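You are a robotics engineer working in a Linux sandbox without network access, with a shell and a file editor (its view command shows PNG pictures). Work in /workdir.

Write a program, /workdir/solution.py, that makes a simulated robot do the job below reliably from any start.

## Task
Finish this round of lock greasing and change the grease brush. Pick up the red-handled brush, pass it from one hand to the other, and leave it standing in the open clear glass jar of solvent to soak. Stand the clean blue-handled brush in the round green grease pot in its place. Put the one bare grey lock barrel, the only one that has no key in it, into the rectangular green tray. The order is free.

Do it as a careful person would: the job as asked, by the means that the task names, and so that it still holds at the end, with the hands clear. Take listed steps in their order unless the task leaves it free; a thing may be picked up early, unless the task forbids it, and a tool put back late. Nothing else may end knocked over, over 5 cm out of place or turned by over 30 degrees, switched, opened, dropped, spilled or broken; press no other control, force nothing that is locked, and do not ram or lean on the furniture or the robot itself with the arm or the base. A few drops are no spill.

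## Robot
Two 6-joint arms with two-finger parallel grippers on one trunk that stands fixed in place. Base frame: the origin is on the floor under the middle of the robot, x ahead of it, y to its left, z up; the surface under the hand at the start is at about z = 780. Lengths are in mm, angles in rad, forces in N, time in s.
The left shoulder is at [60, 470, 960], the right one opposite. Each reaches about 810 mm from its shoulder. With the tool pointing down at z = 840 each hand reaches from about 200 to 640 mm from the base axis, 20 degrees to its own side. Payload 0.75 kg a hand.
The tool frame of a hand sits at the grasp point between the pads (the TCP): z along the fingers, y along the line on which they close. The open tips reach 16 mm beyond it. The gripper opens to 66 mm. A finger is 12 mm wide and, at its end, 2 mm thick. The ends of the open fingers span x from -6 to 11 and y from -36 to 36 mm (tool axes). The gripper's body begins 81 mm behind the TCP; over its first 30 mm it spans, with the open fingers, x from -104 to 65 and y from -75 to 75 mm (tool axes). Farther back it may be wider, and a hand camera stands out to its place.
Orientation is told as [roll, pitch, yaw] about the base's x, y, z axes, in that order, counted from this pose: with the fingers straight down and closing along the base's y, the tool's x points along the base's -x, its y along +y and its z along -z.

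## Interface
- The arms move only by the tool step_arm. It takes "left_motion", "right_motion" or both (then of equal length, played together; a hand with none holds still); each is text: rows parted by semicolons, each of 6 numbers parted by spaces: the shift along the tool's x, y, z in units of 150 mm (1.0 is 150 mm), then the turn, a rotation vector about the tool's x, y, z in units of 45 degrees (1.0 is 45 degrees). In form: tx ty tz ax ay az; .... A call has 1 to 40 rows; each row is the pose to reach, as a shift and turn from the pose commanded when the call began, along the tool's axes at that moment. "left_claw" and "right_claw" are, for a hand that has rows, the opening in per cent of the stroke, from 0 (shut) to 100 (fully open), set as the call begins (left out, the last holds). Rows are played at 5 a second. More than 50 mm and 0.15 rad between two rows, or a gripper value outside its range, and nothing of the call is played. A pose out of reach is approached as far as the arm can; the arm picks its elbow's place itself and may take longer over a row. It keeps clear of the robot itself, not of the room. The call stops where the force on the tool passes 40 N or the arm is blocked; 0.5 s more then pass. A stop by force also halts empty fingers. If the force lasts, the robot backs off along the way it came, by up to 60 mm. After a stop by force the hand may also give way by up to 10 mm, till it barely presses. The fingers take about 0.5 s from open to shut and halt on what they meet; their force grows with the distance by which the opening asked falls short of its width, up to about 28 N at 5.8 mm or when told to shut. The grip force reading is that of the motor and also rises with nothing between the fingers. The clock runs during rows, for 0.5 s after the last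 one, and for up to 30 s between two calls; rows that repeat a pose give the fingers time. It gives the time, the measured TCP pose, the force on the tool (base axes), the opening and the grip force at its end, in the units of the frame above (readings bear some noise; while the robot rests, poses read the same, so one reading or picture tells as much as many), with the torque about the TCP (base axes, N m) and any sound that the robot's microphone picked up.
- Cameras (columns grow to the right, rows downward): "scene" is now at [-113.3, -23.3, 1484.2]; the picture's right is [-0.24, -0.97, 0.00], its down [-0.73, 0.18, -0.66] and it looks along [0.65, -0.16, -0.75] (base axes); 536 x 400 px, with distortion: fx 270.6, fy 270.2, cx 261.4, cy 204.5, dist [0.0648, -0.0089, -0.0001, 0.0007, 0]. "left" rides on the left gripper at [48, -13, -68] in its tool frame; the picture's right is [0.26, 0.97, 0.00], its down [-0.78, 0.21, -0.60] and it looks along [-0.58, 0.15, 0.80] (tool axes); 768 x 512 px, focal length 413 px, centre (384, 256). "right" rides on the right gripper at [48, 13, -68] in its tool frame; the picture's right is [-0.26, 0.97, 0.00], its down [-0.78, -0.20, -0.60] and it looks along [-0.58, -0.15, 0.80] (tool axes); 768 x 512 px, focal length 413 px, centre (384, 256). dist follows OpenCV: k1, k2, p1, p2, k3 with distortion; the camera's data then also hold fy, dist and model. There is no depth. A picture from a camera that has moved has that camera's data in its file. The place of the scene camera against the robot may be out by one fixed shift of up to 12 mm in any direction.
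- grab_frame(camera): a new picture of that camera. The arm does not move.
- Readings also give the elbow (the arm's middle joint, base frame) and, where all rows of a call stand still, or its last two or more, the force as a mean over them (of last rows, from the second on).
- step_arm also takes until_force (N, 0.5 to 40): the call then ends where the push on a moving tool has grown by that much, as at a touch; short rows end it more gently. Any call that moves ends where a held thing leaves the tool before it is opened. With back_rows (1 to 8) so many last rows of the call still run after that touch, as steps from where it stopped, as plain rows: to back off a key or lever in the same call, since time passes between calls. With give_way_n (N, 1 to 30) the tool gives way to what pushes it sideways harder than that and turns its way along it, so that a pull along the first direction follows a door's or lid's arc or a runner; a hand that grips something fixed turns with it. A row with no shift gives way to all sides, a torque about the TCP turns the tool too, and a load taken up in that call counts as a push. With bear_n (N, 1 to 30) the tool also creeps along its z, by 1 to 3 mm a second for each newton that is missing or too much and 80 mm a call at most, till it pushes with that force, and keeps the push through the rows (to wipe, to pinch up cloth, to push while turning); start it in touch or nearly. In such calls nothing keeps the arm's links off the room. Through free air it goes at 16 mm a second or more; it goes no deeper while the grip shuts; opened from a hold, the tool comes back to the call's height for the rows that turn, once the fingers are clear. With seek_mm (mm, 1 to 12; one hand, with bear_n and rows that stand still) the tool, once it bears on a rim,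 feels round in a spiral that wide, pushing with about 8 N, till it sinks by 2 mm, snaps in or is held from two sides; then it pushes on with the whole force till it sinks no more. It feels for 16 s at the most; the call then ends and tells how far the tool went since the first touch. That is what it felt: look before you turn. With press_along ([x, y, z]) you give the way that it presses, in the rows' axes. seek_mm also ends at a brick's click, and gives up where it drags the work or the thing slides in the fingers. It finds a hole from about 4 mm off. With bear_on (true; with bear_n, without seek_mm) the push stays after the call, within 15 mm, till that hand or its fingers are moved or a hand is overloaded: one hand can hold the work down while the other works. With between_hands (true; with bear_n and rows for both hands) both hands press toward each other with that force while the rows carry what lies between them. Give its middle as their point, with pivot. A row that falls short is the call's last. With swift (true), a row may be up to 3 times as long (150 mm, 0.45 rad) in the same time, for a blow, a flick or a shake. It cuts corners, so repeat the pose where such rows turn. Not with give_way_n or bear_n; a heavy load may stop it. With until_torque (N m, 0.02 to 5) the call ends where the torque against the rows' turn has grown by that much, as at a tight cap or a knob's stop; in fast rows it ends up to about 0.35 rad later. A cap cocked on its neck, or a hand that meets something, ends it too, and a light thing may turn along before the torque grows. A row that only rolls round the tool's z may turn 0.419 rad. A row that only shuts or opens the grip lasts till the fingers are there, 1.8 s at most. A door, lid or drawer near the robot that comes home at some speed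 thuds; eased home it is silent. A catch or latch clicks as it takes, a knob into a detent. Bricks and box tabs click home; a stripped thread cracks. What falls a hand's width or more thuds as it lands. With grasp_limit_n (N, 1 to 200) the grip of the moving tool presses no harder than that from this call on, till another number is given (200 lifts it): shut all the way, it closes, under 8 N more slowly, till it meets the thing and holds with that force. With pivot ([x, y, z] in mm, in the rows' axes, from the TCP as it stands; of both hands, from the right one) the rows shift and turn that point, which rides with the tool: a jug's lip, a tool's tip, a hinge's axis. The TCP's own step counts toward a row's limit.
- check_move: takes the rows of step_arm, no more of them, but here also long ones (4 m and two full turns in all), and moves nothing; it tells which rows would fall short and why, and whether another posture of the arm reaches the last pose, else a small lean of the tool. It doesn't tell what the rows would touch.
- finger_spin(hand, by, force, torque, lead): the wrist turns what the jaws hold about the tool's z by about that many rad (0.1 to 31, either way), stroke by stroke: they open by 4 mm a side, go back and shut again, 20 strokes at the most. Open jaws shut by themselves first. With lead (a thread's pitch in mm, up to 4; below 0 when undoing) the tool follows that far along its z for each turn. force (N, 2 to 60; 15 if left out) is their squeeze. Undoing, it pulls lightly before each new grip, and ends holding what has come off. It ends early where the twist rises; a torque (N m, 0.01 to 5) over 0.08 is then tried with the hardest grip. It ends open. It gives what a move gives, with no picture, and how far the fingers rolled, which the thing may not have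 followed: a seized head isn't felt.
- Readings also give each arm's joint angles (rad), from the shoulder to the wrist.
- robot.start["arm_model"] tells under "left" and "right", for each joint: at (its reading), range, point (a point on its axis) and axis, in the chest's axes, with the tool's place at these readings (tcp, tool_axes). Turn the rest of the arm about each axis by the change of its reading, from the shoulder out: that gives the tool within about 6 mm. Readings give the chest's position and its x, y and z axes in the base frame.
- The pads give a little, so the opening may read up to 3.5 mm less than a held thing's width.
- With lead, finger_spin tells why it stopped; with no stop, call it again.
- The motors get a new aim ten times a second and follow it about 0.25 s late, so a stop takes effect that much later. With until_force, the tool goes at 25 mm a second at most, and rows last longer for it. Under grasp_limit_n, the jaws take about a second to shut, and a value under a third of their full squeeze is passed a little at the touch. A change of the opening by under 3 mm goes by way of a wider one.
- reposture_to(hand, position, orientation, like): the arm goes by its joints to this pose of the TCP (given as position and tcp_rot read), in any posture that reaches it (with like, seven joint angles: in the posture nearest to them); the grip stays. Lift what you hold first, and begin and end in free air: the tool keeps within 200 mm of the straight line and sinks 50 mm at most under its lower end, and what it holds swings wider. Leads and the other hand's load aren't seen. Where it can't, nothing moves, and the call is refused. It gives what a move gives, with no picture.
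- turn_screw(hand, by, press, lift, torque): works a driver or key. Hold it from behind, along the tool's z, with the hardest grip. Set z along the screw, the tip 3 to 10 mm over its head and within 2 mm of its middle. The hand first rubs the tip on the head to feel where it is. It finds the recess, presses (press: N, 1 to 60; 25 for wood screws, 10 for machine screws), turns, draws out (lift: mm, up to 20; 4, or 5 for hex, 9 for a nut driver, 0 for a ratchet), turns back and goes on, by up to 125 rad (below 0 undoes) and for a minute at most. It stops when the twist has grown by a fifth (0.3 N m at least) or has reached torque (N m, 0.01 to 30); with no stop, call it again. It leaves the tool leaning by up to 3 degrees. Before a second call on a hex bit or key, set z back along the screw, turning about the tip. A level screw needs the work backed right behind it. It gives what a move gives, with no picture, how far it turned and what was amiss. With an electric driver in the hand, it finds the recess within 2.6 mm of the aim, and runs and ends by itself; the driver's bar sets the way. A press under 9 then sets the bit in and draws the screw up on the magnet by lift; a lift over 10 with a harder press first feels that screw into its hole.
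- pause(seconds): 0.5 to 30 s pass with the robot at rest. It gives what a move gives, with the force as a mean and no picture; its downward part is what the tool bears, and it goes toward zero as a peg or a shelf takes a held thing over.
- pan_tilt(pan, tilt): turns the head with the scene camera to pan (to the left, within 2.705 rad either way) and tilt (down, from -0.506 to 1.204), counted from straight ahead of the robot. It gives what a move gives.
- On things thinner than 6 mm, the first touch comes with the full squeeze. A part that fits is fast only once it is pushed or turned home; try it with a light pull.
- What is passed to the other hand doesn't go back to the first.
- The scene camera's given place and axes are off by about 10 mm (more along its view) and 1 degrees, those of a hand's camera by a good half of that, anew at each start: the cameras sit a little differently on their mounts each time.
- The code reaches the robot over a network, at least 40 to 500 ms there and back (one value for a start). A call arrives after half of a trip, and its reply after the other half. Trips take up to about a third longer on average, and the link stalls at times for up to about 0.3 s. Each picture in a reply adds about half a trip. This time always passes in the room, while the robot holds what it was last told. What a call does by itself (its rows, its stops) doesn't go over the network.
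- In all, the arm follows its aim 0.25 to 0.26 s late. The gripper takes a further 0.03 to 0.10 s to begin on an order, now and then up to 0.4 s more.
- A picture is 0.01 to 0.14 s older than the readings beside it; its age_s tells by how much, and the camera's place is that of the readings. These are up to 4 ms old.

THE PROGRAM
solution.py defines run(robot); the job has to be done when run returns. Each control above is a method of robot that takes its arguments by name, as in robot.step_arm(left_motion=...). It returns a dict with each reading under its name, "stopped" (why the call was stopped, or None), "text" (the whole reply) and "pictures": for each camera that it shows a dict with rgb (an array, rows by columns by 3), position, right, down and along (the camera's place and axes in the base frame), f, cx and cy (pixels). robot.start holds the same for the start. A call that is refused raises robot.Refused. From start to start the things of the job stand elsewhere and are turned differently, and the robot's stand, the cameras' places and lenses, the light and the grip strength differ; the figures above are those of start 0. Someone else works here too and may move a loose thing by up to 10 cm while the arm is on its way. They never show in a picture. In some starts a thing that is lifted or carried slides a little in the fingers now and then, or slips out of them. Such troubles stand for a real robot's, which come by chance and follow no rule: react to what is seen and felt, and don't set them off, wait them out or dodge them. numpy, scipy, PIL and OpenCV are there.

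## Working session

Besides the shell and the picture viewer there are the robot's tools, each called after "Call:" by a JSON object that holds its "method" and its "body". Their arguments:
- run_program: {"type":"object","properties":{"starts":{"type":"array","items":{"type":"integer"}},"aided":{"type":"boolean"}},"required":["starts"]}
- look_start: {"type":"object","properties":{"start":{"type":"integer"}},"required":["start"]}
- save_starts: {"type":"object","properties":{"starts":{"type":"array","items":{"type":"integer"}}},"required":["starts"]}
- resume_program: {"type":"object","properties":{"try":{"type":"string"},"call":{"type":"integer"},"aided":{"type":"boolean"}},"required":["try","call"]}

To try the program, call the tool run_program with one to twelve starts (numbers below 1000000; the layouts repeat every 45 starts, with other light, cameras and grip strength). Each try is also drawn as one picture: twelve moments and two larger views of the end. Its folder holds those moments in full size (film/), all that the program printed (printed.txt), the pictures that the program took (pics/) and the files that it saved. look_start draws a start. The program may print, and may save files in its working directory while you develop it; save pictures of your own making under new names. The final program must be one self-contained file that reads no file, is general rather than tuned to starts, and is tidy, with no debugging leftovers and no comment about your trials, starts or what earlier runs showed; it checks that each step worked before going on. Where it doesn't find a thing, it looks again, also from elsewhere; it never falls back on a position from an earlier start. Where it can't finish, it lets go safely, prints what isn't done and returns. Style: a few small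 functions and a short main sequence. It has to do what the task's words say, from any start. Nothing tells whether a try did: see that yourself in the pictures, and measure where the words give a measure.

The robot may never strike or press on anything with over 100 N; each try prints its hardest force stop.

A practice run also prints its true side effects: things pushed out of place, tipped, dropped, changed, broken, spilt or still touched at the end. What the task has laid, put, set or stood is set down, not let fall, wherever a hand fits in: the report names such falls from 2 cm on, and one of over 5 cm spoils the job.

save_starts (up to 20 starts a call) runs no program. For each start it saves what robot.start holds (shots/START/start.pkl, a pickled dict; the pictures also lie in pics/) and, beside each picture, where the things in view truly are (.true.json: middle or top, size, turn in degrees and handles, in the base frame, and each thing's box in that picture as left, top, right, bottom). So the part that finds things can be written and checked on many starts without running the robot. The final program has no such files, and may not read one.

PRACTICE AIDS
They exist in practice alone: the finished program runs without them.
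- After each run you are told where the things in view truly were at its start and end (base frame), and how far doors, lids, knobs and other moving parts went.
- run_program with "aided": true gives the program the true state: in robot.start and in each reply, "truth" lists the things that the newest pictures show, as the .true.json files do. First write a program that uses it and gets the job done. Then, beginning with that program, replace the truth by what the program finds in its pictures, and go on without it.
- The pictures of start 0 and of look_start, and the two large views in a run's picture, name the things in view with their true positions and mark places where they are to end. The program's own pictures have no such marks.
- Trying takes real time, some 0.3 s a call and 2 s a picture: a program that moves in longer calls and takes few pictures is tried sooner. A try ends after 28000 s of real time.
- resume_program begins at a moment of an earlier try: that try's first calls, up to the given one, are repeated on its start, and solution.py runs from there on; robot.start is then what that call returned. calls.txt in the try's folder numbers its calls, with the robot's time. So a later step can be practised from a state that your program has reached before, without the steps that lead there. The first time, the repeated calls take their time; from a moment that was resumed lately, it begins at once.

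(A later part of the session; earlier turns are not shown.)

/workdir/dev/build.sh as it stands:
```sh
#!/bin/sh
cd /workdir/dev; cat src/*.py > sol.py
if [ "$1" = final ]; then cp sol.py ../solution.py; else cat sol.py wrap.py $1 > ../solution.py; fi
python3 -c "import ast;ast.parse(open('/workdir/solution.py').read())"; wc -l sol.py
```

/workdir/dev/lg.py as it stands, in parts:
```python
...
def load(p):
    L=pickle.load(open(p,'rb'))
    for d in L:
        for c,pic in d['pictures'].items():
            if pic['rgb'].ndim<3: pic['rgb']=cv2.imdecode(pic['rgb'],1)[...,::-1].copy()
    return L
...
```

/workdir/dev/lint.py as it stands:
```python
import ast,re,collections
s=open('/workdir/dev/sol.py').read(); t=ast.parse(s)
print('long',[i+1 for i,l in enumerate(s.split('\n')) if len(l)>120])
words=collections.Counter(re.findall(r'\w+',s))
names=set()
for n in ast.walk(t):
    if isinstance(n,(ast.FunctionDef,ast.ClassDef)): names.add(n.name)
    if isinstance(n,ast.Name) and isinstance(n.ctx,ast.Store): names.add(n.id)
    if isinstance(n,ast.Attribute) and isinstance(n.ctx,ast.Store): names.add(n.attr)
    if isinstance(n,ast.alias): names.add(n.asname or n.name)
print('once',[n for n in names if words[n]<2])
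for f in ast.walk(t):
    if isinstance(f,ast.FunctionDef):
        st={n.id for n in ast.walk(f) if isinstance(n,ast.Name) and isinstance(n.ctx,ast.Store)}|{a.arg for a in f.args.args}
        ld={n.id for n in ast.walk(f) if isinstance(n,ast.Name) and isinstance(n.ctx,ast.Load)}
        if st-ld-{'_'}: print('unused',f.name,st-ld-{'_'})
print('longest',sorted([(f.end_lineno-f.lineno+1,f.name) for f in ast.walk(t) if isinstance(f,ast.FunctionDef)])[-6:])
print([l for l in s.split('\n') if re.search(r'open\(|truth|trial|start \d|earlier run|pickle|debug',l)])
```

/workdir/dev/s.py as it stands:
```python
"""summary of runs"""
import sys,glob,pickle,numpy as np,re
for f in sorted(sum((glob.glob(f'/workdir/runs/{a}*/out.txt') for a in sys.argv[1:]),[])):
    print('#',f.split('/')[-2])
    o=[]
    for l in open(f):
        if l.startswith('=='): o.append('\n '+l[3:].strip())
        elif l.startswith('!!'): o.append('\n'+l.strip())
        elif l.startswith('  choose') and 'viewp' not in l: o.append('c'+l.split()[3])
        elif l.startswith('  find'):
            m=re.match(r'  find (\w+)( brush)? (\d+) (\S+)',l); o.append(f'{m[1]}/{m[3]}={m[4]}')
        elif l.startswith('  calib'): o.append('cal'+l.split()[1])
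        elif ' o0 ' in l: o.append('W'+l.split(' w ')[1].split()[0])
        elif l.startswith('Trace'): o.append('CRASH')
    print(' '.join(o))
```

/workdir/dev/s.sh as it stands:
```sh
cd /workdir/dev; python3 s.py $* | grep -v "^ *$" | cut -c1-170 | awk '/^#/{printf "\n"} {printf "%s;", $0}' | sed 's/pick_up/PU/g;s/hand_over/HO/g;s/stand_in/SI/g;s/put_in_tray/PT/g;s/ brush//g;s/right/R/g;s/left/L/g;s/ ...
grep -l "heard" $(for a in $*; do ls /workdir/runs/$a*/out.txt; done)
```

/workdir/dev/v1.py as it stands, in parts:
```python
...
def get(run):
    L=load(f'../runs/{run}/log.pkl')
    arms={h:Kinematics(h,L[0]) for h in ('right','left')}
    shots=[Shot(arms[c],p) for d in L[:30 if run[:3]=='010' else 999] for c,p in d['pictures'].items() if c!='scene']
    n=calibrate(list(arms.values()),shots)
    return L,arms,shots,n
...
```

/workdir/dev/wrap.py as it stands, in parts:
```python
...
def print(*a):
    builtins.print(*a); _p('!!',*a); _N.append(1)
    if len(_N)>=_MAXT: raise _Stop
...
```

Call:
{"method": "run_program", "body": {"starts": [2026,2027,2028,2029,2031,2032,2039,2040,2042,2043,2044,2045]}}

```text
start 2026: the program ran to its end; ended at 448 s after 213 calls; force stops 0; side effects: none; picture: runs/027_start2026/film.png
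truly, at the start (base frame, mm): grease brush middle [350.0, -156.0, 784.0], turned 75.0 degrees; wash jar middle [578.0, 232.0, 821.0], turned -61.0 degrees; clean brush middle [453.0, -244.0, 784.0], turned 90.0 degrees; grease pot middle [562.0, -192.0, 814.0], turned 14.0 degrees; lock barrel middle [566.0, -36.0, 786.0], turned 112.0 degrees; parts tray middle [632.0, 96.0, 797.0], turned 177.0 degrees; sample key middle [610.0, 340.0, 855.0], turned 90.0 degrees; test lock middle [610.0, 346.0, 832.0], turned to 0.0 degrees (shut 0.0, open 90.0); lock set middle [695.0, -186.0, 789.0], turned 150.0 degrees
truly, at the end (base frame, mm): grease brush middle [620.0, 225.0, 890.0], turned 175.0 degrees; wash jar middle [578.0, 232.0, 821.0], turned -61.0 degrees; clean brush middle [625.0, -183.0, 875.0], turned -171.0 degrees; grease pot middle [561.0, -192.0, 814.0], turned 14.0 degrees; lock barrel middle [644.0, 90.0, 790.0], turned -29.0 degrees; parts tray middle [630.0, 97.0, 797.0], turned 177.0 degrees; zero key middle [554.0, -414.0, 830.0], slid to -0.0 (shut 0.0, open 6.0); count key middle [554.0, -443.0, 830.0], slid to -0.0 (shut 0.0, open 6.0); desk lamp middle [415.0, -701.0, 1008.0], turned 145.0 degrees
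truly, parts that move: test lock turns from 0 (shut) to 90 (open) degrees: 0 at the start, 0 to 0 on the way, 0 at the end; spare key turns from -30 (shut) to 150 (open) degrees: -0 at the start, -0 to -0 on the way, -0 at the end; zero key slides from 0 (shut) to 6 (open) mm: -0 at the start, -0 to -0 on the way, -0 at the end; count key slides from 0 (shut) to 6 (open) mm: -0 at the start, -0 to -0 on the way, -0 at the end; desk lamp switch slides from 0 (shut) to 2 (open) mm: -0 at the start, -0 to -0 on the way, -0 at the end; grease pump slides from 0 (shut) to 22 (open) mm: -0 at the start, -0 to -0 on the way, -0 at the end

start 2027: the program ran to its end; ended at 390 s after 209 calls; force stops 0; side effects: none; picture: runs/027_start2027/film.png
truly, at the start (base frame, mm): grease brush middle [411.0, -213.0, 784.0], turned -88.0 degrees; wash jar middle [388.0, 147.0, 821.0], turned -70.0 degrees; clean brush middle [302.0, -123.0, 784.0], turned -77.0 degrees; grease pot middle [544.0, -272.0, 814.0], turned 44.0 degrees; lock barrel middle [566.0, -86.0, 786.0], turned 112.0 degrees; parts tray middle [556.0, 125.0, 797.0], turned 122.0 degrees; sample key middle [610.0, 290.0, 855.0], turned 90.0 degrees
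truly, at the end (base frame, mm): grease brush middle [431.0, 146.0, 891.0], turned 179.0 degrees; wash jar middle [388.0, 147.0, 821.0], turned -70.0 degrees; clean brush middle [606.0, -278.0, 871.0], turned 180.0 degrees; grease pot middle [544.0, -272.0, 814.0], turned 44.0 degrees; lock barrel middle [549.0, 137.0, 790.0], turned 56.0 degrees; parts tray middle [556.0, 125.0, 797.0], turned 122.0 degrees; zero key middle [554.0, -464.0, 830.0], slid to -0.0 (shut 0.0, open 6.0); count key middle [554.0, -493.0, 830.0], slid to -0.0 (shut 0.0, open 6.0); sample key middle [610.0, 290.0, 855.0], turned 90.0 degrees
truly, parts that move: test lock turns from 0 (shut) to 90 (open) degrees: 0 at the start, 0 to 0 on the way, 0 at the end; spare key turns from -30 (shut) to 150 (open) degrees: -0 at the start, -0 to -0 on the way, -0 at the end; grease pump slides from 0 (shut) to 22 (open) mm: -0 at the start, -0 to -0 on the way, -0 at the end; zero key slides from 0 (shut) to 6 (open) mm: -0 at the start, -0 to -0 on the way, -0 at the end; count key slides from 0 (shut) to 6 (open) mm: -0 at the start, -0 to -0 on the way, -0 at the end

start 2028: the program ran to its end; ended at 356 s after 178 calls; force stops 0; side effects: none; picture: runs/027_start2028/film.png
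truly, at the start (base frame, mm): grease brush middle [273.0, -102.0, 784.0], turned -91.0 degrees; wash jar middle [435.0, 165.0, 821.0], turned -12.0 degrees; clean brush middle [436.0, -198.0, 784.0], turned 90.0 degrees; grease pot middle [521.0, -344.0, 814.0], turned -150.0 degrees; lock barrel middle [566.0, -136.0, 786.0], turned 112.0 degrees; parts tray middle [592.0, 0.0, 797.0], turned 12.0 degrees; sample key middle [610.0, 240.0, 855.0], turned 90.0 degrees; zero key middle [554.0, -514.0, 830.0], slid to -0.0 (shut 0.0, open 6.0); test lock middle [610.0, 246.0, 832.0], turned to 0.0 degrees (shut 0.0, open 90.0); lock set middle [695.0, -286.0, 789.0], turned 150.0 degrees; count key middle [554.0, -543.0, 830.0], slid to -0.0 (shut 0.0, open 6.0)
truly, at the end (base frame, mm): grease brush middle [478.0, 165.0, 891.0], turned -180.0 degrees; wash jar middle [435.0, 165.0, 821.0], turned -12.0 degrees; clean brush middle [583.0, -341.0, 870.0], turned -175.0 degrees; grease pot middle [521.0, -344.0, 814.0], turned -150.0 degrees; lock barrel middle [594.0, 11.0, 790.0], turned 135.0 degrees; parts tray middle [589.0, -2.0, 797.0], turned 12.0 degrees; zero key middle [554.0, -514.0, 830.0], slid to -0.0 (shut 0.0, open 6.0); count key middle [554.0, -543.0, 830.0], slid to -0.0 (shut 0.0, open 6.0)
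truly, parts that move: zero key slides from 0 (shut) to 6 (open) mm: -0 at the start, -0 to -0 on the way, -0 at the end; test lock turns from 0 (shut) to 90 (open) degrees: 0 at the start, 0 to 0 on the way, 0 at the end; count key slides from 0 (shut) to 6 (open) mm: -0 at the start, -0 to -0 on the way, -0 at the end; grease pump slides from 0 (shut) to 22 (open) mm: -0 at the start, -0 to -0 on the way, -0 at the end; spare key turns from -30 (shut) to 150 (open) degrees: -0 at the start, -0 to -0 on the way, -0 at the end

start 2029: the program ran to its end; ended at 472 s after 216 calls; force stops 0; side effects: none; picture: runs/027_start2029/film.png
truly, at the start (base frame, mm): grease brush middle [349.0, -178.0, 784.0], turned 66.0 degrees; wash jar middle [423.0, 171.0, 821.0], turned 114.0 degrees; clean brush middle [474.0, -85.0, 784.0], turned -99.0 degrees; grease pot middle [529.0, -290.0, 814.0], turned -64.0 degrees; lock barrel middle [566.0, -86.0, 786.0], turned 112.0 degrees; parts tray middle [601.0, 97.0, 797.0], turned -132.0 degrees; sample key middle [610.0, 290.0, 855.0], turned 90.0 degrees; test lock middle [610.0, 296.0, 832.0], turned to 0.0 degrees (shut 0.0, open 90.0)
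truly, at the end (base frame, mm): grease brush middle [466.0, 171.0, 890.0], turned 180.0 degrees; wash jar middle [423.0, 171.0, 821.0], turned 114.0 degrees; clean brush middle [590.0, -283.0, 870.0], turned -172.0 degrees; grease pot middle [529.0, -290.0, 814.0], turned -64.0 degrees; lock barrel middle [610.0, 92.0, 790.0], turned -126.0 degrees; parts tray middle [598.0, 100.0, 797.0], turned -132.0 degrees; zero key middle [554.0, -464.0, 830.0], slid to -0.0 (shut 0.0, open 6.0); count key middle [554.0, -493.0, 830.0], slid to -0.0 (shut 0.0, open 6.0); sample key middle [610.0, 290.0, 855.0], turned 90.0 degrees
truly, parts that move: test lock turns from 0 (shut) to 90 (open) degrees: 0 at the start, 0 to 0 on the way, 0 at the end; spare key turns from -30 (shut) to 150 (open) degrees: -0 at the start, -0 to -0 on the way, -0 at the end; grease pump slides from 0 (shut) to 22 (open) mm: -0 at the start, -0 to -0 on the way, -0 at the end; zero key slides from 0 (shut) to 6 (open) mm: -0 at the start, -0 to -0 on the way, -0 at the end; count key slides from 0 (shut) to 6 (open) mm: -0 at the start, -0 to -0 on the way, -0 at the end

start 2031: the program ran to its end; ended at 378 s after 181 calls; force stops 0; side effects: none; picture: runs/027_start2031/film.png
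truly, at the start (base frame, mm): grease brush middle [343.0, -161.0, 784.0], turned -94.0 degrees; wash jar middle [472.0, 179.0, 821.0], turned 116.0 degrees; clean brush middle [478.0, -253.0, 784.0], turned -94.0 degrees; grease pot middle [575.0, -396.0, 814.0], turned -123.0 degrees; lock barrel middle [616.0, -185.0, 786.0], turned 112.0 degrees; parts tray middle [649.0, -79.0, 797.0], turned 98.0 degrees; sample key middle [660.0, 190.0, 855.0], turned 90.0 degrees
truly, at the end (base frame, mm): grease brush middle [512.0, 164.0, 892.0], turned 164.0 degrees; wash jar middle [472.0, 179.0, 821.0], turned 116.0 degrees; clean brush middle [636.0, -392.0, 870.0], turned -175.0 degrees; grease pot middle [575.0, -396.0, 814.0], turned -123.0 degrees; lock barrel middle [658.0, -77.0, 790.0], turned 38.0 degrees; parts tray middle [645.0, -80.0, 797.0], turned 98.0 degrees
truly, parts that move: test lock turns from 0 (shut) to 90 (open) degrees: 0 at the start, 0 to 0 on the way, 0 at the end; spare key turns from -30 (shut) to 150 (open) degrees: -0 at the start, -0 to -0 on the way, -0 at the end; grease pump slides from 0 (shut) to 22 (open) mm: -0 at the start, -0 to -0 on the way, -0 at the end; zero key slides from 0 (shut) to 6 (open) mm: -0 at the start, -0 to -0 on the way, -0 at the end; count key slides from 0 (shut) to 6 (open) mm: -0 at the start, -0 to -0 on the way, -0 at the end

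start 2032: the program ran to its end; ended at 439 s after 217 calls; force stops 1, the hardest at 40 N; side effects: none; picture: runs/027_start2032/film.png
truly, at the start (base frame, mm): grease brush middle [292.0, -76.0, 784.0], turned 76.0 degrees; wash jar middle [470.0, 312.0, 821.0], turned 28.0 degrees; clean brush middle [408.0, -159.0, 784.0], turned 88.0 degrees; grease pot middle [545.0, -209.0, 814.0], turned 89.0 degrees; lock barrel middle [566.0, -36.0, 786.0], turned 112.0 degrees; parts tray middle [652.0, 89.0, 797.0], turned 99.0 degrees; sample key middle [610.0, 340.0, 855.0], turned 90.0 degrees; test lock middle [610.0, 346.0, 832.0], turned to 0.0 degrees (shut 0.0, open 90.0)
truly, at the end (base frame, mm): grease brush middle [513.0, 317.0, 891.0], turned -171.0 degrees; wash jar middle [470.0, 312.0, 821.0], turned 28.0 degrees; clean brush middle [607.0, -211.0, 871.0], turned -177.0 degrees; grease pot middle [546.0, -209.0, 814.0], turned 90.0 degrees; lock barrel middle [650.0, 120.0, 790.0], turned -167.0 degrees; parts tray middle [652.0, 89.0, 797.0], turned 99.0 degrees; zero key middle [554.0, -414.0, 830.0], slid to -0.0 (shut 0.0, open 6.0); count key middle [554.0, -443.0, 830.0], slid to -0.0 (shut 0.0, open 6.0); desk lamp middle [415.0, -701.0, 1008.0], turned 145.0 degrees; sample key middle [610.0, 340.0, 855.0], turned 90.0 degrees
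truly, parts that move: test lock turns from 0 (shut) to 90 (open) degrees: 0 at the start, 0 to 0 on the way, 0 at the end; spare key turns from -30 (shut) to 150 (open) degrees: -0 at the start, -0 to -0 on the way, -0 at the end; zero key slides from 0 (shut) to 6 (open) mm: -0 at the start, -0 to -0 on the way, -0 at the end; count key slides from 0 (shut) to 6 (open) mm: -0 at the start, -0 to -0 on the way, -0 at the end; grease pump slides from 0 (shut) to 22 (open) mm: -0 at the start, -0 to -0 on the way, -0 at the end

start 2039: the program ran to its end; ended at 402 s after 179 calls; force stops 0; side effects: none; picture: runs/027_start2039/film.png
truly, at the start (base frame, mm): grease brush middle [363.0, -188.0, 784.0], turned -104.0 degrees; wash jar middle [414.0, 260.0, 821.0], turned 44.0 degrees; clean brush middle [440.0, -109.0, 784.0], turned 90.0 degrees; grease pot middle [526.0, -206.0, 814.0], turned 101.0 degrees; lock barrel middle [566.0, -36.0, 786.0], turned 112.0 degrees; parts tray middle [645.0, 87.0, 797.0], turned 6.0 degrees; sample key middle [610.0, 340.0, 855.0], turned 90.0 degrees; zero key middle [554.0, -414.0, 830.0], slid to -0.0 (shut 0.0, open 6.0)
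truly, at the end (base frame, mm): grease brush middle [457.0, 257.0, 891.0], turned 179.0 degrees; wash jar middle [414.0, 260.0, 821.0], turned 44.0 degrees; clean brush middle [587.0, -206.0, 871.0], turned -177.0 degrees; grease pot middle [526.0, -206.0, 814.0], turned 101.0 degrees; lock barrel middle [651.0, 101.0, 790.0], turned 108.0 degrees; parts tray middle [644.0, 86.0, 797.0], turned 6.0 degrees; zero key middle [554.0, -414.0, 830.0], slid to -0.0 (shut 0.0, open 6.0); count key middle [554.0, -443.0, 830.0], slid to -0.0 (shut 0.0, open 6.0); desk lamp middle [415.0, -701.0, 1008.0], turned 145.0 degrees; sample key middle [610.0, 340.0, 855.0], turned 90.0 degrees
truly, parts that move: zero key slides from 0 (shut) to 6 (open) mm: -0 at the start, -0 to -0 on the way, -0 at the end; count key slides from 0 (shut) to 6 (open) mm: -0 at the start, -0 to -0 on the way, -0 at the end; test lock turns from 0 (shut) to 90 (open) degrees: 0 at the start, 0 to 0 on the way, 0 at the end; spare key turns from -30 (shut) to 150 (open) degrees: -0 at the start, -0 to -0 on the way, -0 at the end

start 2040: the program ran to its end; ended at 475 s after 218 calls; force stops 1, the hardest at 40 N; side effects: none; picture: runs/027_start2040/film.png
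truly, at the start (base frame, mm): grease brush middle [321.0, -119.0, 784.0], turned 90.0 degrees; wash jar middle [454.0, 98.0, 821.0], turned -33.0 degrees; clean brush middle [415.0, -187.0, 784.0], turned 91.0 degrees; grease pot middle [527.0, -297.0, 814.0], turned 134.0 degrees; lock barrel middle [566.0, -136.0, 786.0], turned 112.0 degrees; parts tray middle [631.0, 71.0, 797.0], turned -88.0 degrees; zero key middle [554.0, -514.0, 830.0], slid to -0.0 (shut 0.0, open 6.0); count key middle [554.0, -543.0, 830.0], slid to -0.0 (shut 0.0, open 6.0); sample key middle [610.0, 240.0, 855.0], turned 90.0 degrees; lock set middle [695.0, -286.0, 789.0], turned 150.0 degrees
truly, at the end (base frame, mm): grease brush middle [497.0, 100.0, 890.0], turned -179.0 degrees; wash jar middle [454.0, 98.0, 821.0], turned -33.0 degrees; clean brush middle [588.0, -294.0, 870.0], turned -177.0 degrees; grease pot middle [526.0, -297.0, 814.0], turned 134.0 degrees; lock barrel middle [656.0, 102.0, 790.0], turned 19.0 degrees; parts tray middle [629.0, 69.0, 797.0], turned -88.0 degrees; zero key middle [554.0, -514.0, 830.0], slid to -0.0 (shut 0.0, open 6.0); count key middle [554.0, -543.0, 830.0], slid to -0.0 (shut 0.0, open 6.0)
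truly, parts that move: zero key slides from 0 (shut) to 6 (open) mm: -0 at the start, -0 to -0 on the way, -0 at the end; count key slides from 0 (shut) to 6 (open) mm: -0 at the start, -0 to -0 on the way, -0 at the end; test lock turns from 0 (shut) to 90 (open) degrees: 0 at the start, 0 to 0 on the way, 0 at the end; spare key turns from -30 (shut) to 150 (open) degrees: -0 at the start, -0 to -0 on the way, -0 at the end; grease pump slides from 0 (shut) to 22 (open) mm: -0 at the start, -0 to -0 on the way, -0 at the end

start 2042: the program ran to its end; ended at 393 s after 181 calls; force stops 0; side effects: none; picture: runs/027_start2042/film.png
truly, at the start (base frame, mm): grease brush middle [304.0, -193.0, 784.0], turned -86.0 degrees; wash jar middle [527.0, 135.0, 821.0], turned 12.0 degrees; clean brush middle [424.0, -256.0, 784.0], turned 77.0 degrees; grease pot middle [548.0, -227.0, 814.0], turned -75.0 degrees; lock barrel middle [566.0, -136.0, 786.0], turned 112.0 degrees; parts tray middle [578.0, -53.0, 797.0], turned 1.0 degrees; sample key middle [610.0, 240.0, 855.0], turned 90.0 degrees; lock set middle [695.0, -286.0, 789.0], turned 150.0 degrees; test lock middle [610.0, 246.0, 832.0], turned to 0.0 degrees (shut 0.0, open 90.0)
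truly, at the end (base frame, mm): grease brush middle [564.0, 114.0, 892.0], turned 150.0 degrees; wash jar middle [527.0, 135.0, 821.0], turned 12.0 degrees; clean brush middle [610.0, -227.0, 870.0], turned -179.0 degrees; grease pot middle [548.0, -227.0, 814.0], turned -75.0 degrees; lock barrel middle [566.0, -59.0, 790.0], turned 178.0 degrees; parts tray middle [577.0, -58.0, 797.0], turned 1.0 degrees; zero key middle [554.0, -514.0, 830.0], slid to -0.0 (shut 0.0, open 6.0); count key middle [554.0, -543.0, 830.0], slid to -0.0 (shut 0.0, open 6.0)
truly, parts that move: test lock turns from 0 (shut) to 90 (open) degrees: 0 at the start, 0 to 0 on the way, 0 at the end; spare key turns from -30 (shut) to 150 (open) degrees: -0 at the start, -0 to -0 on the way, -0 at the end; grease pump slides from 0 (shut) to 22 (open) mm: -0 at the start, -0 to -0 on the way, -0 at the end; zero key slides from 0 (shut) to 6 (open) mm: -0 at the start, -0 to -0 on the way, -0 at the end; count key slides from 0 (shut) to 6 (open) mm: -0 at the start, -0 to -0 on the way, -0 at the end

start 2043: the program ran to its end; ended at 340 s after 177 calls; force stops 0; side effects: none; picture: runs/027_start2043/film.png
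truly, at the start (base frame, mm): grease brush middle [272.0, -208.0, 784.0], turned -91.0 degrees; wash jar middle [504.0, 138.0, 821.0], turned 173.0 degrees; clean brush middle [336.0, -128.0, 784.0], turned -80.0 degrees; grease pot middle [572.0, -315.0, 814.0], turned 179.0 degrees; lock barrel middle [566.0, -136.0, 786.0], turned 112.0 degrees; parts tray middle [662.0, -126.0, 797.0], turned 70.0 degrees; sample key middle [610.0, 240.0, 855.0], turned 90.0 degrees; test lock middle [610.0, 246.0, 832.0], turned to 0.0 degrees (shut 0.0, open 90.0)
truly, at the end (base frame, mm): grease brush middle [539.0, 112.0, 892.0], turned 149.0 degrees; wash jar middle [504.0, 138.0, 821.0], turned 173.0 degrees; clean brush middle [634.0, -314.0, 870.0], turned -179.0 degrees; grease pot middle [572.0, -315.0, 814.0], turned 179.0 degrees; lock barrel middle [658.0, -140.0, 790.0], turned 167.0 degrees; parts tray middle [661.0, -126.0, 797.0], turned 70.0 degrees; zero key middle [554.0, -514.0, 830.0], slid to -0.0 (shut 0.0, open 6.0); count key middle [554.0, -543.0, 830.0], slid to -0.0 (shut 0.0, open 6.0); grease pump middle [657.0, 550.0, 976.0], slid to -0.0 (shut 0.0, open 22.0)
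truly, parts that move: test lock turns from 0 (shut) to 90 (open) degrees: 0 at the start, 0 to 0 on the way, 0 at the end; grease pump slides from 0 (shut) to 22 (open) mm: -0 at the start, -0 to -0 on the way, -0 at the end; spare key turns from -30 (shut) to 150 (open) degrees: -0 at the start, -0 to -0 on the way, -0 at the end; zero key slides from 0 (shut) to 6 (open) mm: -0 at the start, -0 to -0 on the way, -0 at the end; count key slides from 0 (shut) to 6 (open) mm: -0 at the start, -0 to -0 on the way, -0 at the end

start 2044: the program ran to its end; ended at 334 s after 180 calls; force stops 0; side effects: none; picture: runs/027_start2044/film.png
truly, at the start (base frame, mm): grease brush middle [335.0, -68.0, 784.0], turned -83.0 degrees; wash jar middle [422.0, 42.0, 821.0], turned 16.0 degrees; clean brush middle [457.0, -209.0, 784.0], turned 95.0 degrees; grease pot middle [550.0, -320.0, 814.0], turned -68.0 degrees; lock barrel middle [566.0, -136.0, 786.0], turned 112.0 degrees; parts tray middle [638.0, -31.0, 797.0], turned 10.0 degrees; lock set middle [695.0, -286.0, 789.0], turned 150.0 degrees; sample key middle [610.0, 240.0, 855.0], turned 90.0 degrees; test lock middle [610.0, 246.0, 832.0], turned to 0.0 degrees (shut 0.0, open 90.0); lock set middle [647.0, -502.0, 786.0], turned -95.0 degrees; key pair middle [744.0, -348.0, 809.0], turned 79.0 degrees
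truly, at the end (base frame, mm): grease brush middle [465.0, 34.0, 890.0], turned 170.0 degrees; wash jar middle [422.0, 42.0, 821.0], turned 15.0 degrees; clean brush middle [612.0, -315.0, 872.0], turned -164.0 degrees; grease pot middle [550.0, -320.0, 814.0], turned -72.0 degrees; lock barrel middle [631.0, -35.0, 790.0], turned 138.0 degrees; parts tray middle [635.0, -39.0, 797.0], turned 12.0 degrees; zero key middle [554.0, -514.0, 830.0], slid to -0.0 (shut 0.0, open 6.0); count key middle [554.0, -543.0, 830.0], slid to -0.0 (shut 0.0, open 6.0); grease pump middle [657.0, 550.0, 976.0], slid to -0.0 (shut 0.0, open 22.0)
truly, parts that move: test lock turns from 0 (shut) to 90 (open) degrees: 0 at the start, 0 to 0 on the way, 0 at the end; spare key turns from -30 (shut) to 150 (open) degrees: -0 at the start, -0 to -0 on the way, -0 at the end; grease pump slides from 0 (shut) to 22 (open) mm: -0 at the start, -0 to -0 on the way, -0 at the end; zero key slides from 0 (shut) to 6 (open) mm: -0 at the start, -0 to -0 on the way, -0 at the end; count key slides from 0 (shut) to 6 (open) mm: -0 at the start, -0 to -0 on the way, -0 at the end

start 2045: the program ran to its end; ended at 338 s after 177 calls; force stops 0; side effects: none; picture: runs/027_start2045/film.png
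truly, at the start (base frame, mm): grease brush middle [387.0, -285.0, 784.0], turned 93.0 degrees; wash jar middle [442.0, 244.0, 821.0], turned 137.0 degrees; clean brush middle [441.0, -111.0, 784.0], turned -88.0 degrees; grease pot middle [572.0, -267.0, 814.0], turned -69.0 degrees; lock barrel middle [566.0, -136.0, 786.0], turned 112.0 degrees; parts tray middle [581.0, -33.0, 797.0], turned 7.0 degrees; sample key middle [610.0, 240.0, 855.0], turned 90.0 degrees; test lock middle [610.0, 246.0, 832.0], turned to 0.0 degrees (shut 0.0, open 90.0)
truly, at the end (base frame, mm): grease brush middle [485.0, 244.0, 891.0], turned 180.0 degrees; wash jar middle [442.0, 244.0, 821.0], turned 137.0 degrees; clean brush middle [635.0, -266.0, 871.0], turned -172.0 degrees; grease pot middle [573.0, -267.0, 814.0], turned -73.0 degrees; lock barrel middle [586.0, -32.0, 790.0], turned 132.0 degrees; parts tray middle [578.0, -35.0, 797.0], turned 7.0 degrees; zero key middle [554.0, -514.0, 830.0], slid to -0.0 (shut 0.0, open 6.0); count key middle [554.0, -543.0, 830.0], slid to -0.0 (shut 0.0, open 6.0); grease pump middle [657.0, 550.0, 976.0], slid to -0.0 (shut 0.0, open 22.0)
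truly, parts that move: test lock turns from 0 (shut) to 90 (open) degrees: 0 at the start, 0 to 0 on the way, 0 at the end; grease pump slides from 0 (shut) to 22 (open) mm: -0 at the start, -0 to -0 on the way, -0 at the end; spare key turns from -30 (shut) to 150 (open) degrees: -0 at the start, -0 to -0 on the way, -0 at the end; zero key slides from 0 (shut) to 6 (open) mm: -0 at the start, -0 to -0 on the way, -0 at the end; count key slides from 0 (shut) to 6 (open) mm: -0 at the start, -0 to -0 on the way, -0 at the end
```

```bash
cd /workdir; for d in runs/027*; do [ -s $d/printed.txt ] && { echo $d; cat $d/printed.txt; }; done; sh dev/s.sh 027
```

```text
# 027_start2026;cal1422 .95 .92 .89 .92 .96 .83 c109 c54 ; PU R barrel c54 .83 c51 W32.6 ; lay_on_bench R c160 .85 ; differ False 7 c9 c9 ; PU L barrel c9 .91 c6 W12.3 ; PT L c68 .88 c63 .95 .94 ; differ False 5 c118 c13 ; PU R red 110 c13 .84 c6 W6.6 ; HO R c11 c4 c-0 W1.8 ; SI L jar c-15 .6 c-25 .62 c-26 .63 .74 ; differ False 7 cinf c9 ; PU R blue 155 c9 .73 c4 W5.7 ; SI R pot c-18 .97 c-26 .94 .76;
# 027_start2027;cal1368 .97 .91 .86 .93 .94 .84 cinf c41 ; PU R barrel c41 .85 c37 W32.3 ; lay_on_bench R c160 .9 ; differ False 7 c9 c10 ; PU L barrel c9 .89 c6 W12.5 ; PT L c24 .97 c20 .96 .94 ; differ False 7 cinf c8 ; PU R red 110 c8 .83 c4 W6.2 ; HO R c8 c1 c-1 W4.1 ; SI L jar c-17 .83 c-24 .71 .65 ; differ False 7 c59 c6 ; PU R blue 155 c6 .71 c3 W5.3 ; SI R pot c-23 .87 c-27 .7 .78;
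# 027_start2028;cal1321 .77 .93 .87 .92 .94 .83 cinf c21 ; PU R barrel c21 .84 c16 W12.1 ; PT R c85 .95 c81 .95 .96 ; differ False 7 c33 c6 ; PU R red 110 c6 .83 c4 W6.5 ; HO R c8 c1 c-2 W2.5 ; SI L jar c-17 .66 c-24 .59 .69 ; differ False 7 cinf c9 ; PU R blue 155 c9 .7 c3 W5.7 ; SI R pot c-17 .95 c-27 .92 .76;
# 027_start2029;cal1355 .95 .94 .87 .96 .94 .84 cinf c39 ; PU R barrel c39 .84 c35 W32.3 ; lay_on_bench R c158 .89 ; differ False 9 c10 c11 ; PU L barrel c10 .93 c7 W12.2 ; PT L c53 .97 c49 .95 .95 ; differ False 7 c233 c18 ; PU R red 110 c18 .83 c11 W6.5 ; HO R c11 c4 c-1 W4.8 ; SI L jar c-15 .8 c-25 .74 .79 ; differ False 7 c163 c15 ; PU R blue 155 c15 .73 c11 W5.3 ; SI R pot c-23 .97 c-27 .94 .82;
# 027_start2031;cal1311 .96 .93 .87 .94 .93 .74 cinf c45 ; PU R barrel c45 .78 c50 W12.2 ; PT R c114 .86 c117 .91 .95 ; differ False 9 c100 c7 ; PU R red 110 c7 .82 c3 W6.2 ; HO R c8 c1 c-2 W2.4 ; SI L jar c-17 .83 c-20 .78 .85 ; differ False 9 cinf c7 ; PU R blue 155 c7 .7 c3 W5.5 ; SI R pot c-26 .94 c-29 .93 .8;
# 027_start2032;cal1406 .82 .94 .7 .94 .92 .81 c104 c55 ; PU R barrel c55 .84 c51 W32.9 ; lay_on_bench R c163 .83 ; differ False 9 c16 c10 ; PU L barrel c16 .89 c14 W12.0 ; PT L c119 .95 c110 .91 .78 ; differ False 9 c16 c25 ; PU R red 110 c25 .79 c17 W6.5 ; HO R c11 c4 c-1 W3.3 ; SI L jar c-15 .81 c-23 .67 .73 ; differ False 9 c189 c9 ; PU R blue 155 c9 .72 c3 W5.5 ; SI R pot c-16 .95 c-26 .93 .79;
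# 027_start2039;cal1284 .97 .94 .82 .94 .93 .84 c90 c53 ; PU L barrel c90 .63 c99 W12.8 ; PT L c72 .87 c83 .91 .78 ; differ False 7 c387 c6 ; PU R red 110 c6 .82 c4 W6.1 ; HO R c8 c1 c-2 W2.5 ; SI L jar c-20 .89 c-27 .75 .77 ; differ False 7 c76 c12 ; PU R blue 155 c12 .69 c7 W5.6 ; SI R pot c-16 .95 c-20 .89 .8;
# 027_start2040;cal1333 .94 .88 .9 .87 .92 .75 cinf c32 ; PU R barrel c32 .91 c29 W32.9 ; lay_on_bench R c161 .75 ; differ False 9 c13 c13 ; PU L barrel c13 .82 c10 W12.4 ; PT L c94 .9 c91 .97 .93 ; differ False 11 c30 c11 ; PU R red 110 c11 .83 c4 W6.5 ; HO R c11 c4 c-1 W3.4 ; SI L jar c-10 .79 c-19 .69 .65 ; differ False 11 c334 c8 ; PU R blue 155 c8 .71 c3 W5.4 ; SI R pot c-17 .79 c-27 .85 .73;
# 027_start2042;cal1372 .92 .9 .86 .96 .96 .74 cinf c52 ; PU R barrel c52 .9 c49 W12.6 ; PT R c51 .94 c47 .99 .94 ; differ False 7 c114 c8 ; PU R red 110 c8 .82 c4 W6.4 ; HO R c8 c1 c-1 W2.9 ; SI L jar c-17 .75 c-19 .69 .86 ; differ False 7 cinf c10 ; PU R blue 155 c10 .7 c4 W5.4 ; SI R pot c-16 .96 c-26 .97 .81;
# 027_start2043;cal1420 .66 .92 .89 .79 .92 .81 cinf c39 ; PU R barrel c39 .85 c33 W12.7 ; PT R c75 .93 c69 .99 .91 ; differ False 7 c169 c9 ; PU R red 110 c9 .82 c5 W6.5 ; HO R c8 c1 c-2 W2.9 ; SI L jar c-15 .84 c-17 .77 .81 ; differ False 7 c49 c6 ; PU R blue 155 c6 .72 c3 W5.8 ; SI R pot c-24 .83 c-27 .82 .72;
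# 027_start2044;cal1366 .95 .9 .92 .94 .92 .75 cinf c35 ; PU R barrel c35 .87 c31 W12.5 ; PT R c137 .9 c132 .93 .95 ; differ False 7 c34 c7 ; PU R red 110 c7 .83 c3 W6.3 ; HO R c7 c1 c-1 W2.2 ; SI L jar c-10 .77 c-14 .73 .86 ; differ False 7 cinf c8 ; PU R blue 155 c8 .69 c3 W5.6 ; SI R pot c-19 .96 c-28 .7 .79;
# 027_start2045;cal1159 .94 .93 .81 .95 .94 .78 cinf c23 ; PU R barrel c23 .85 c18 W12.5 ; PT R c57 .92 c57 .98 .92 ; differ False 7 cinf c10 ; PU R red 110 c10 .82 c4 W6.2 ; HO R c11 c1 c-1 W1.9 ; SI L jar c-19 .71 c-26 .64 .85 ; differ False 7 c99 c8 ; PU R blue 155 c8 .71 c5 W5.3 ; SI R pot c-24 .96 c-27 .72 .73;
```

```bash
cd /workdir; cat > dev/w10.py <<'E'
import pickle,glob,numpy as np,sys
rows=[]
for f in sorted(glob.glob('/workdir/runs/0[12]*/log.pkl')+glob.glob('/workdir/runs/03*/log.pkl')):
    n=f.split('/')[-2]
    if n<sys.argv[1]: continue
    L=pickle.load(open(f,'rb'))
    w={}
    for i,d in enumerate(L):
        if 'arms' in d and 'left_width' in d:
            for h,a in d['arms'].items():
                if a[1] and 'brush' in a[1] and not d['kw'].get(h+'_claw'): w.setdefault((h,a[1]),[]).append((d[h+'_width'],d[h+'_grasp_force'],a[2][:3,3],a[2][:3,0]))
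    for k,v in w.items():
        ws=[x[0] for x in v]; p,ax=v[-1][2],v[-1][3]
        t=(p[0]-2.5)/ax[0]; z=p[2]-t*ax[2]
        rows.append((min(ws),ws[0],round(np.median(ws),1),round(np.median([x[1] for x in v])),round(t),round(z,1),n,k))
rows.sort()
for r in rows[:22]: print(*r)
print(len(rows))
E
python3 dev/w10.py 015
```

```text
0.0 1.8 1.8 22 172 -3.1 022_start10 ('left', 'red brush')
0.0 2.9 1.3 26 145 -3.6 022_start9 ('left', 'red brush')
0.0 5.2 4.9 33 156 12.3 022_start11 ('right', 'blue brush')
0.0 5.5 5.4 23 87 28.6 022_start16 ('right', 'blue brush')
0.0 6.1 2.4 30 113 0.0 022_start8 ('right', 'red brush')
0.0 6.5 5.5 31 109 11.7 023_start6 ('right', 'red brush')
0.1 2.6 2.6 22 163 0.6 023_start10 ('left', 'red brush')
0.2 2.3 5.4 26 140 9.7 023_start9 ('left', 'red brush')
0.3 6.5 5.0 31 109 12.6 022_start6 ('right', 'red brush')
1.5 1.6 1.5 24 171 -0.4 021_start23 ('left', 'red brush')
1.5 2.2 1.5 24 164 1.1 016_start23 ('left', 'red brush')
1.6 4.1 1.6 22 162 -2.0 026_start185 ('left', 'red brush')
1.7 1.7 1.7 23 167 -1.5 027_start2026 ('left', 'red brush')
1.7 1.8 1.8 23 169 1.5 022_start16 ('left', 'red brush')
1.8 1.8 1.8 20 168 -0.8 024_start218 ('left', 'red brush')
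1.8 1.8 1.8 30 161 1.7 019_start27 ('left', 'red brush')
1.8 1.8 1.8 33 170 -1.3 015_start1 ('left', 'red brush')
1.8 1.8 2.2 33 161 0.3 021_start41 ('left', 'red brush')
1.8 2.2 2.2 23 170 2.1 017_start16 ('left', 'red brush')
1.8 5.4 5.3 28 170 13.2 015_start0 ('right', 'blue brush')
1.9 1.9 1.9 31 166 2.5 020_start43 ('left', 'red brush')
1.9 1.9 2.0 33 165 1.6 027_start2045 ('left', 'red brush')
286
```

```bash
cd /workdir/dev; ./build.sh final; python3 lint.py; tail -12 ../solution.py; md5sum ../solution.py
```

```text
1128 sol.py
long []
once ['run']
longest [(20, 'move_brush'), (22, 'brush_on_line'), (22, 'calibrate'), (22, 'specks'), (24, 'colour_masks'), (29, 'stand_in')]
[]
        except Trouble as trouble:
            print(f"Could not clear the {arm.name} hand: {trouble}.")


def run(robot):
    work = Workplace(robot)
    steps = [(move_barrel, "barrel", "tray"), (move_brush, "red brush", "jar"), (move_brush, "blue brush", "pot")]
    for move, name, vessel in steps:
        achieve(work, move, name, vessel)
    for _, name, vessel in steps:
        if not is_inside(work, name, vessel):
            print(f"Not done: the {name} is not in the {vessel}.")
94ac3e6b790b15a1177f7484516a4526  ../solution.py
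```

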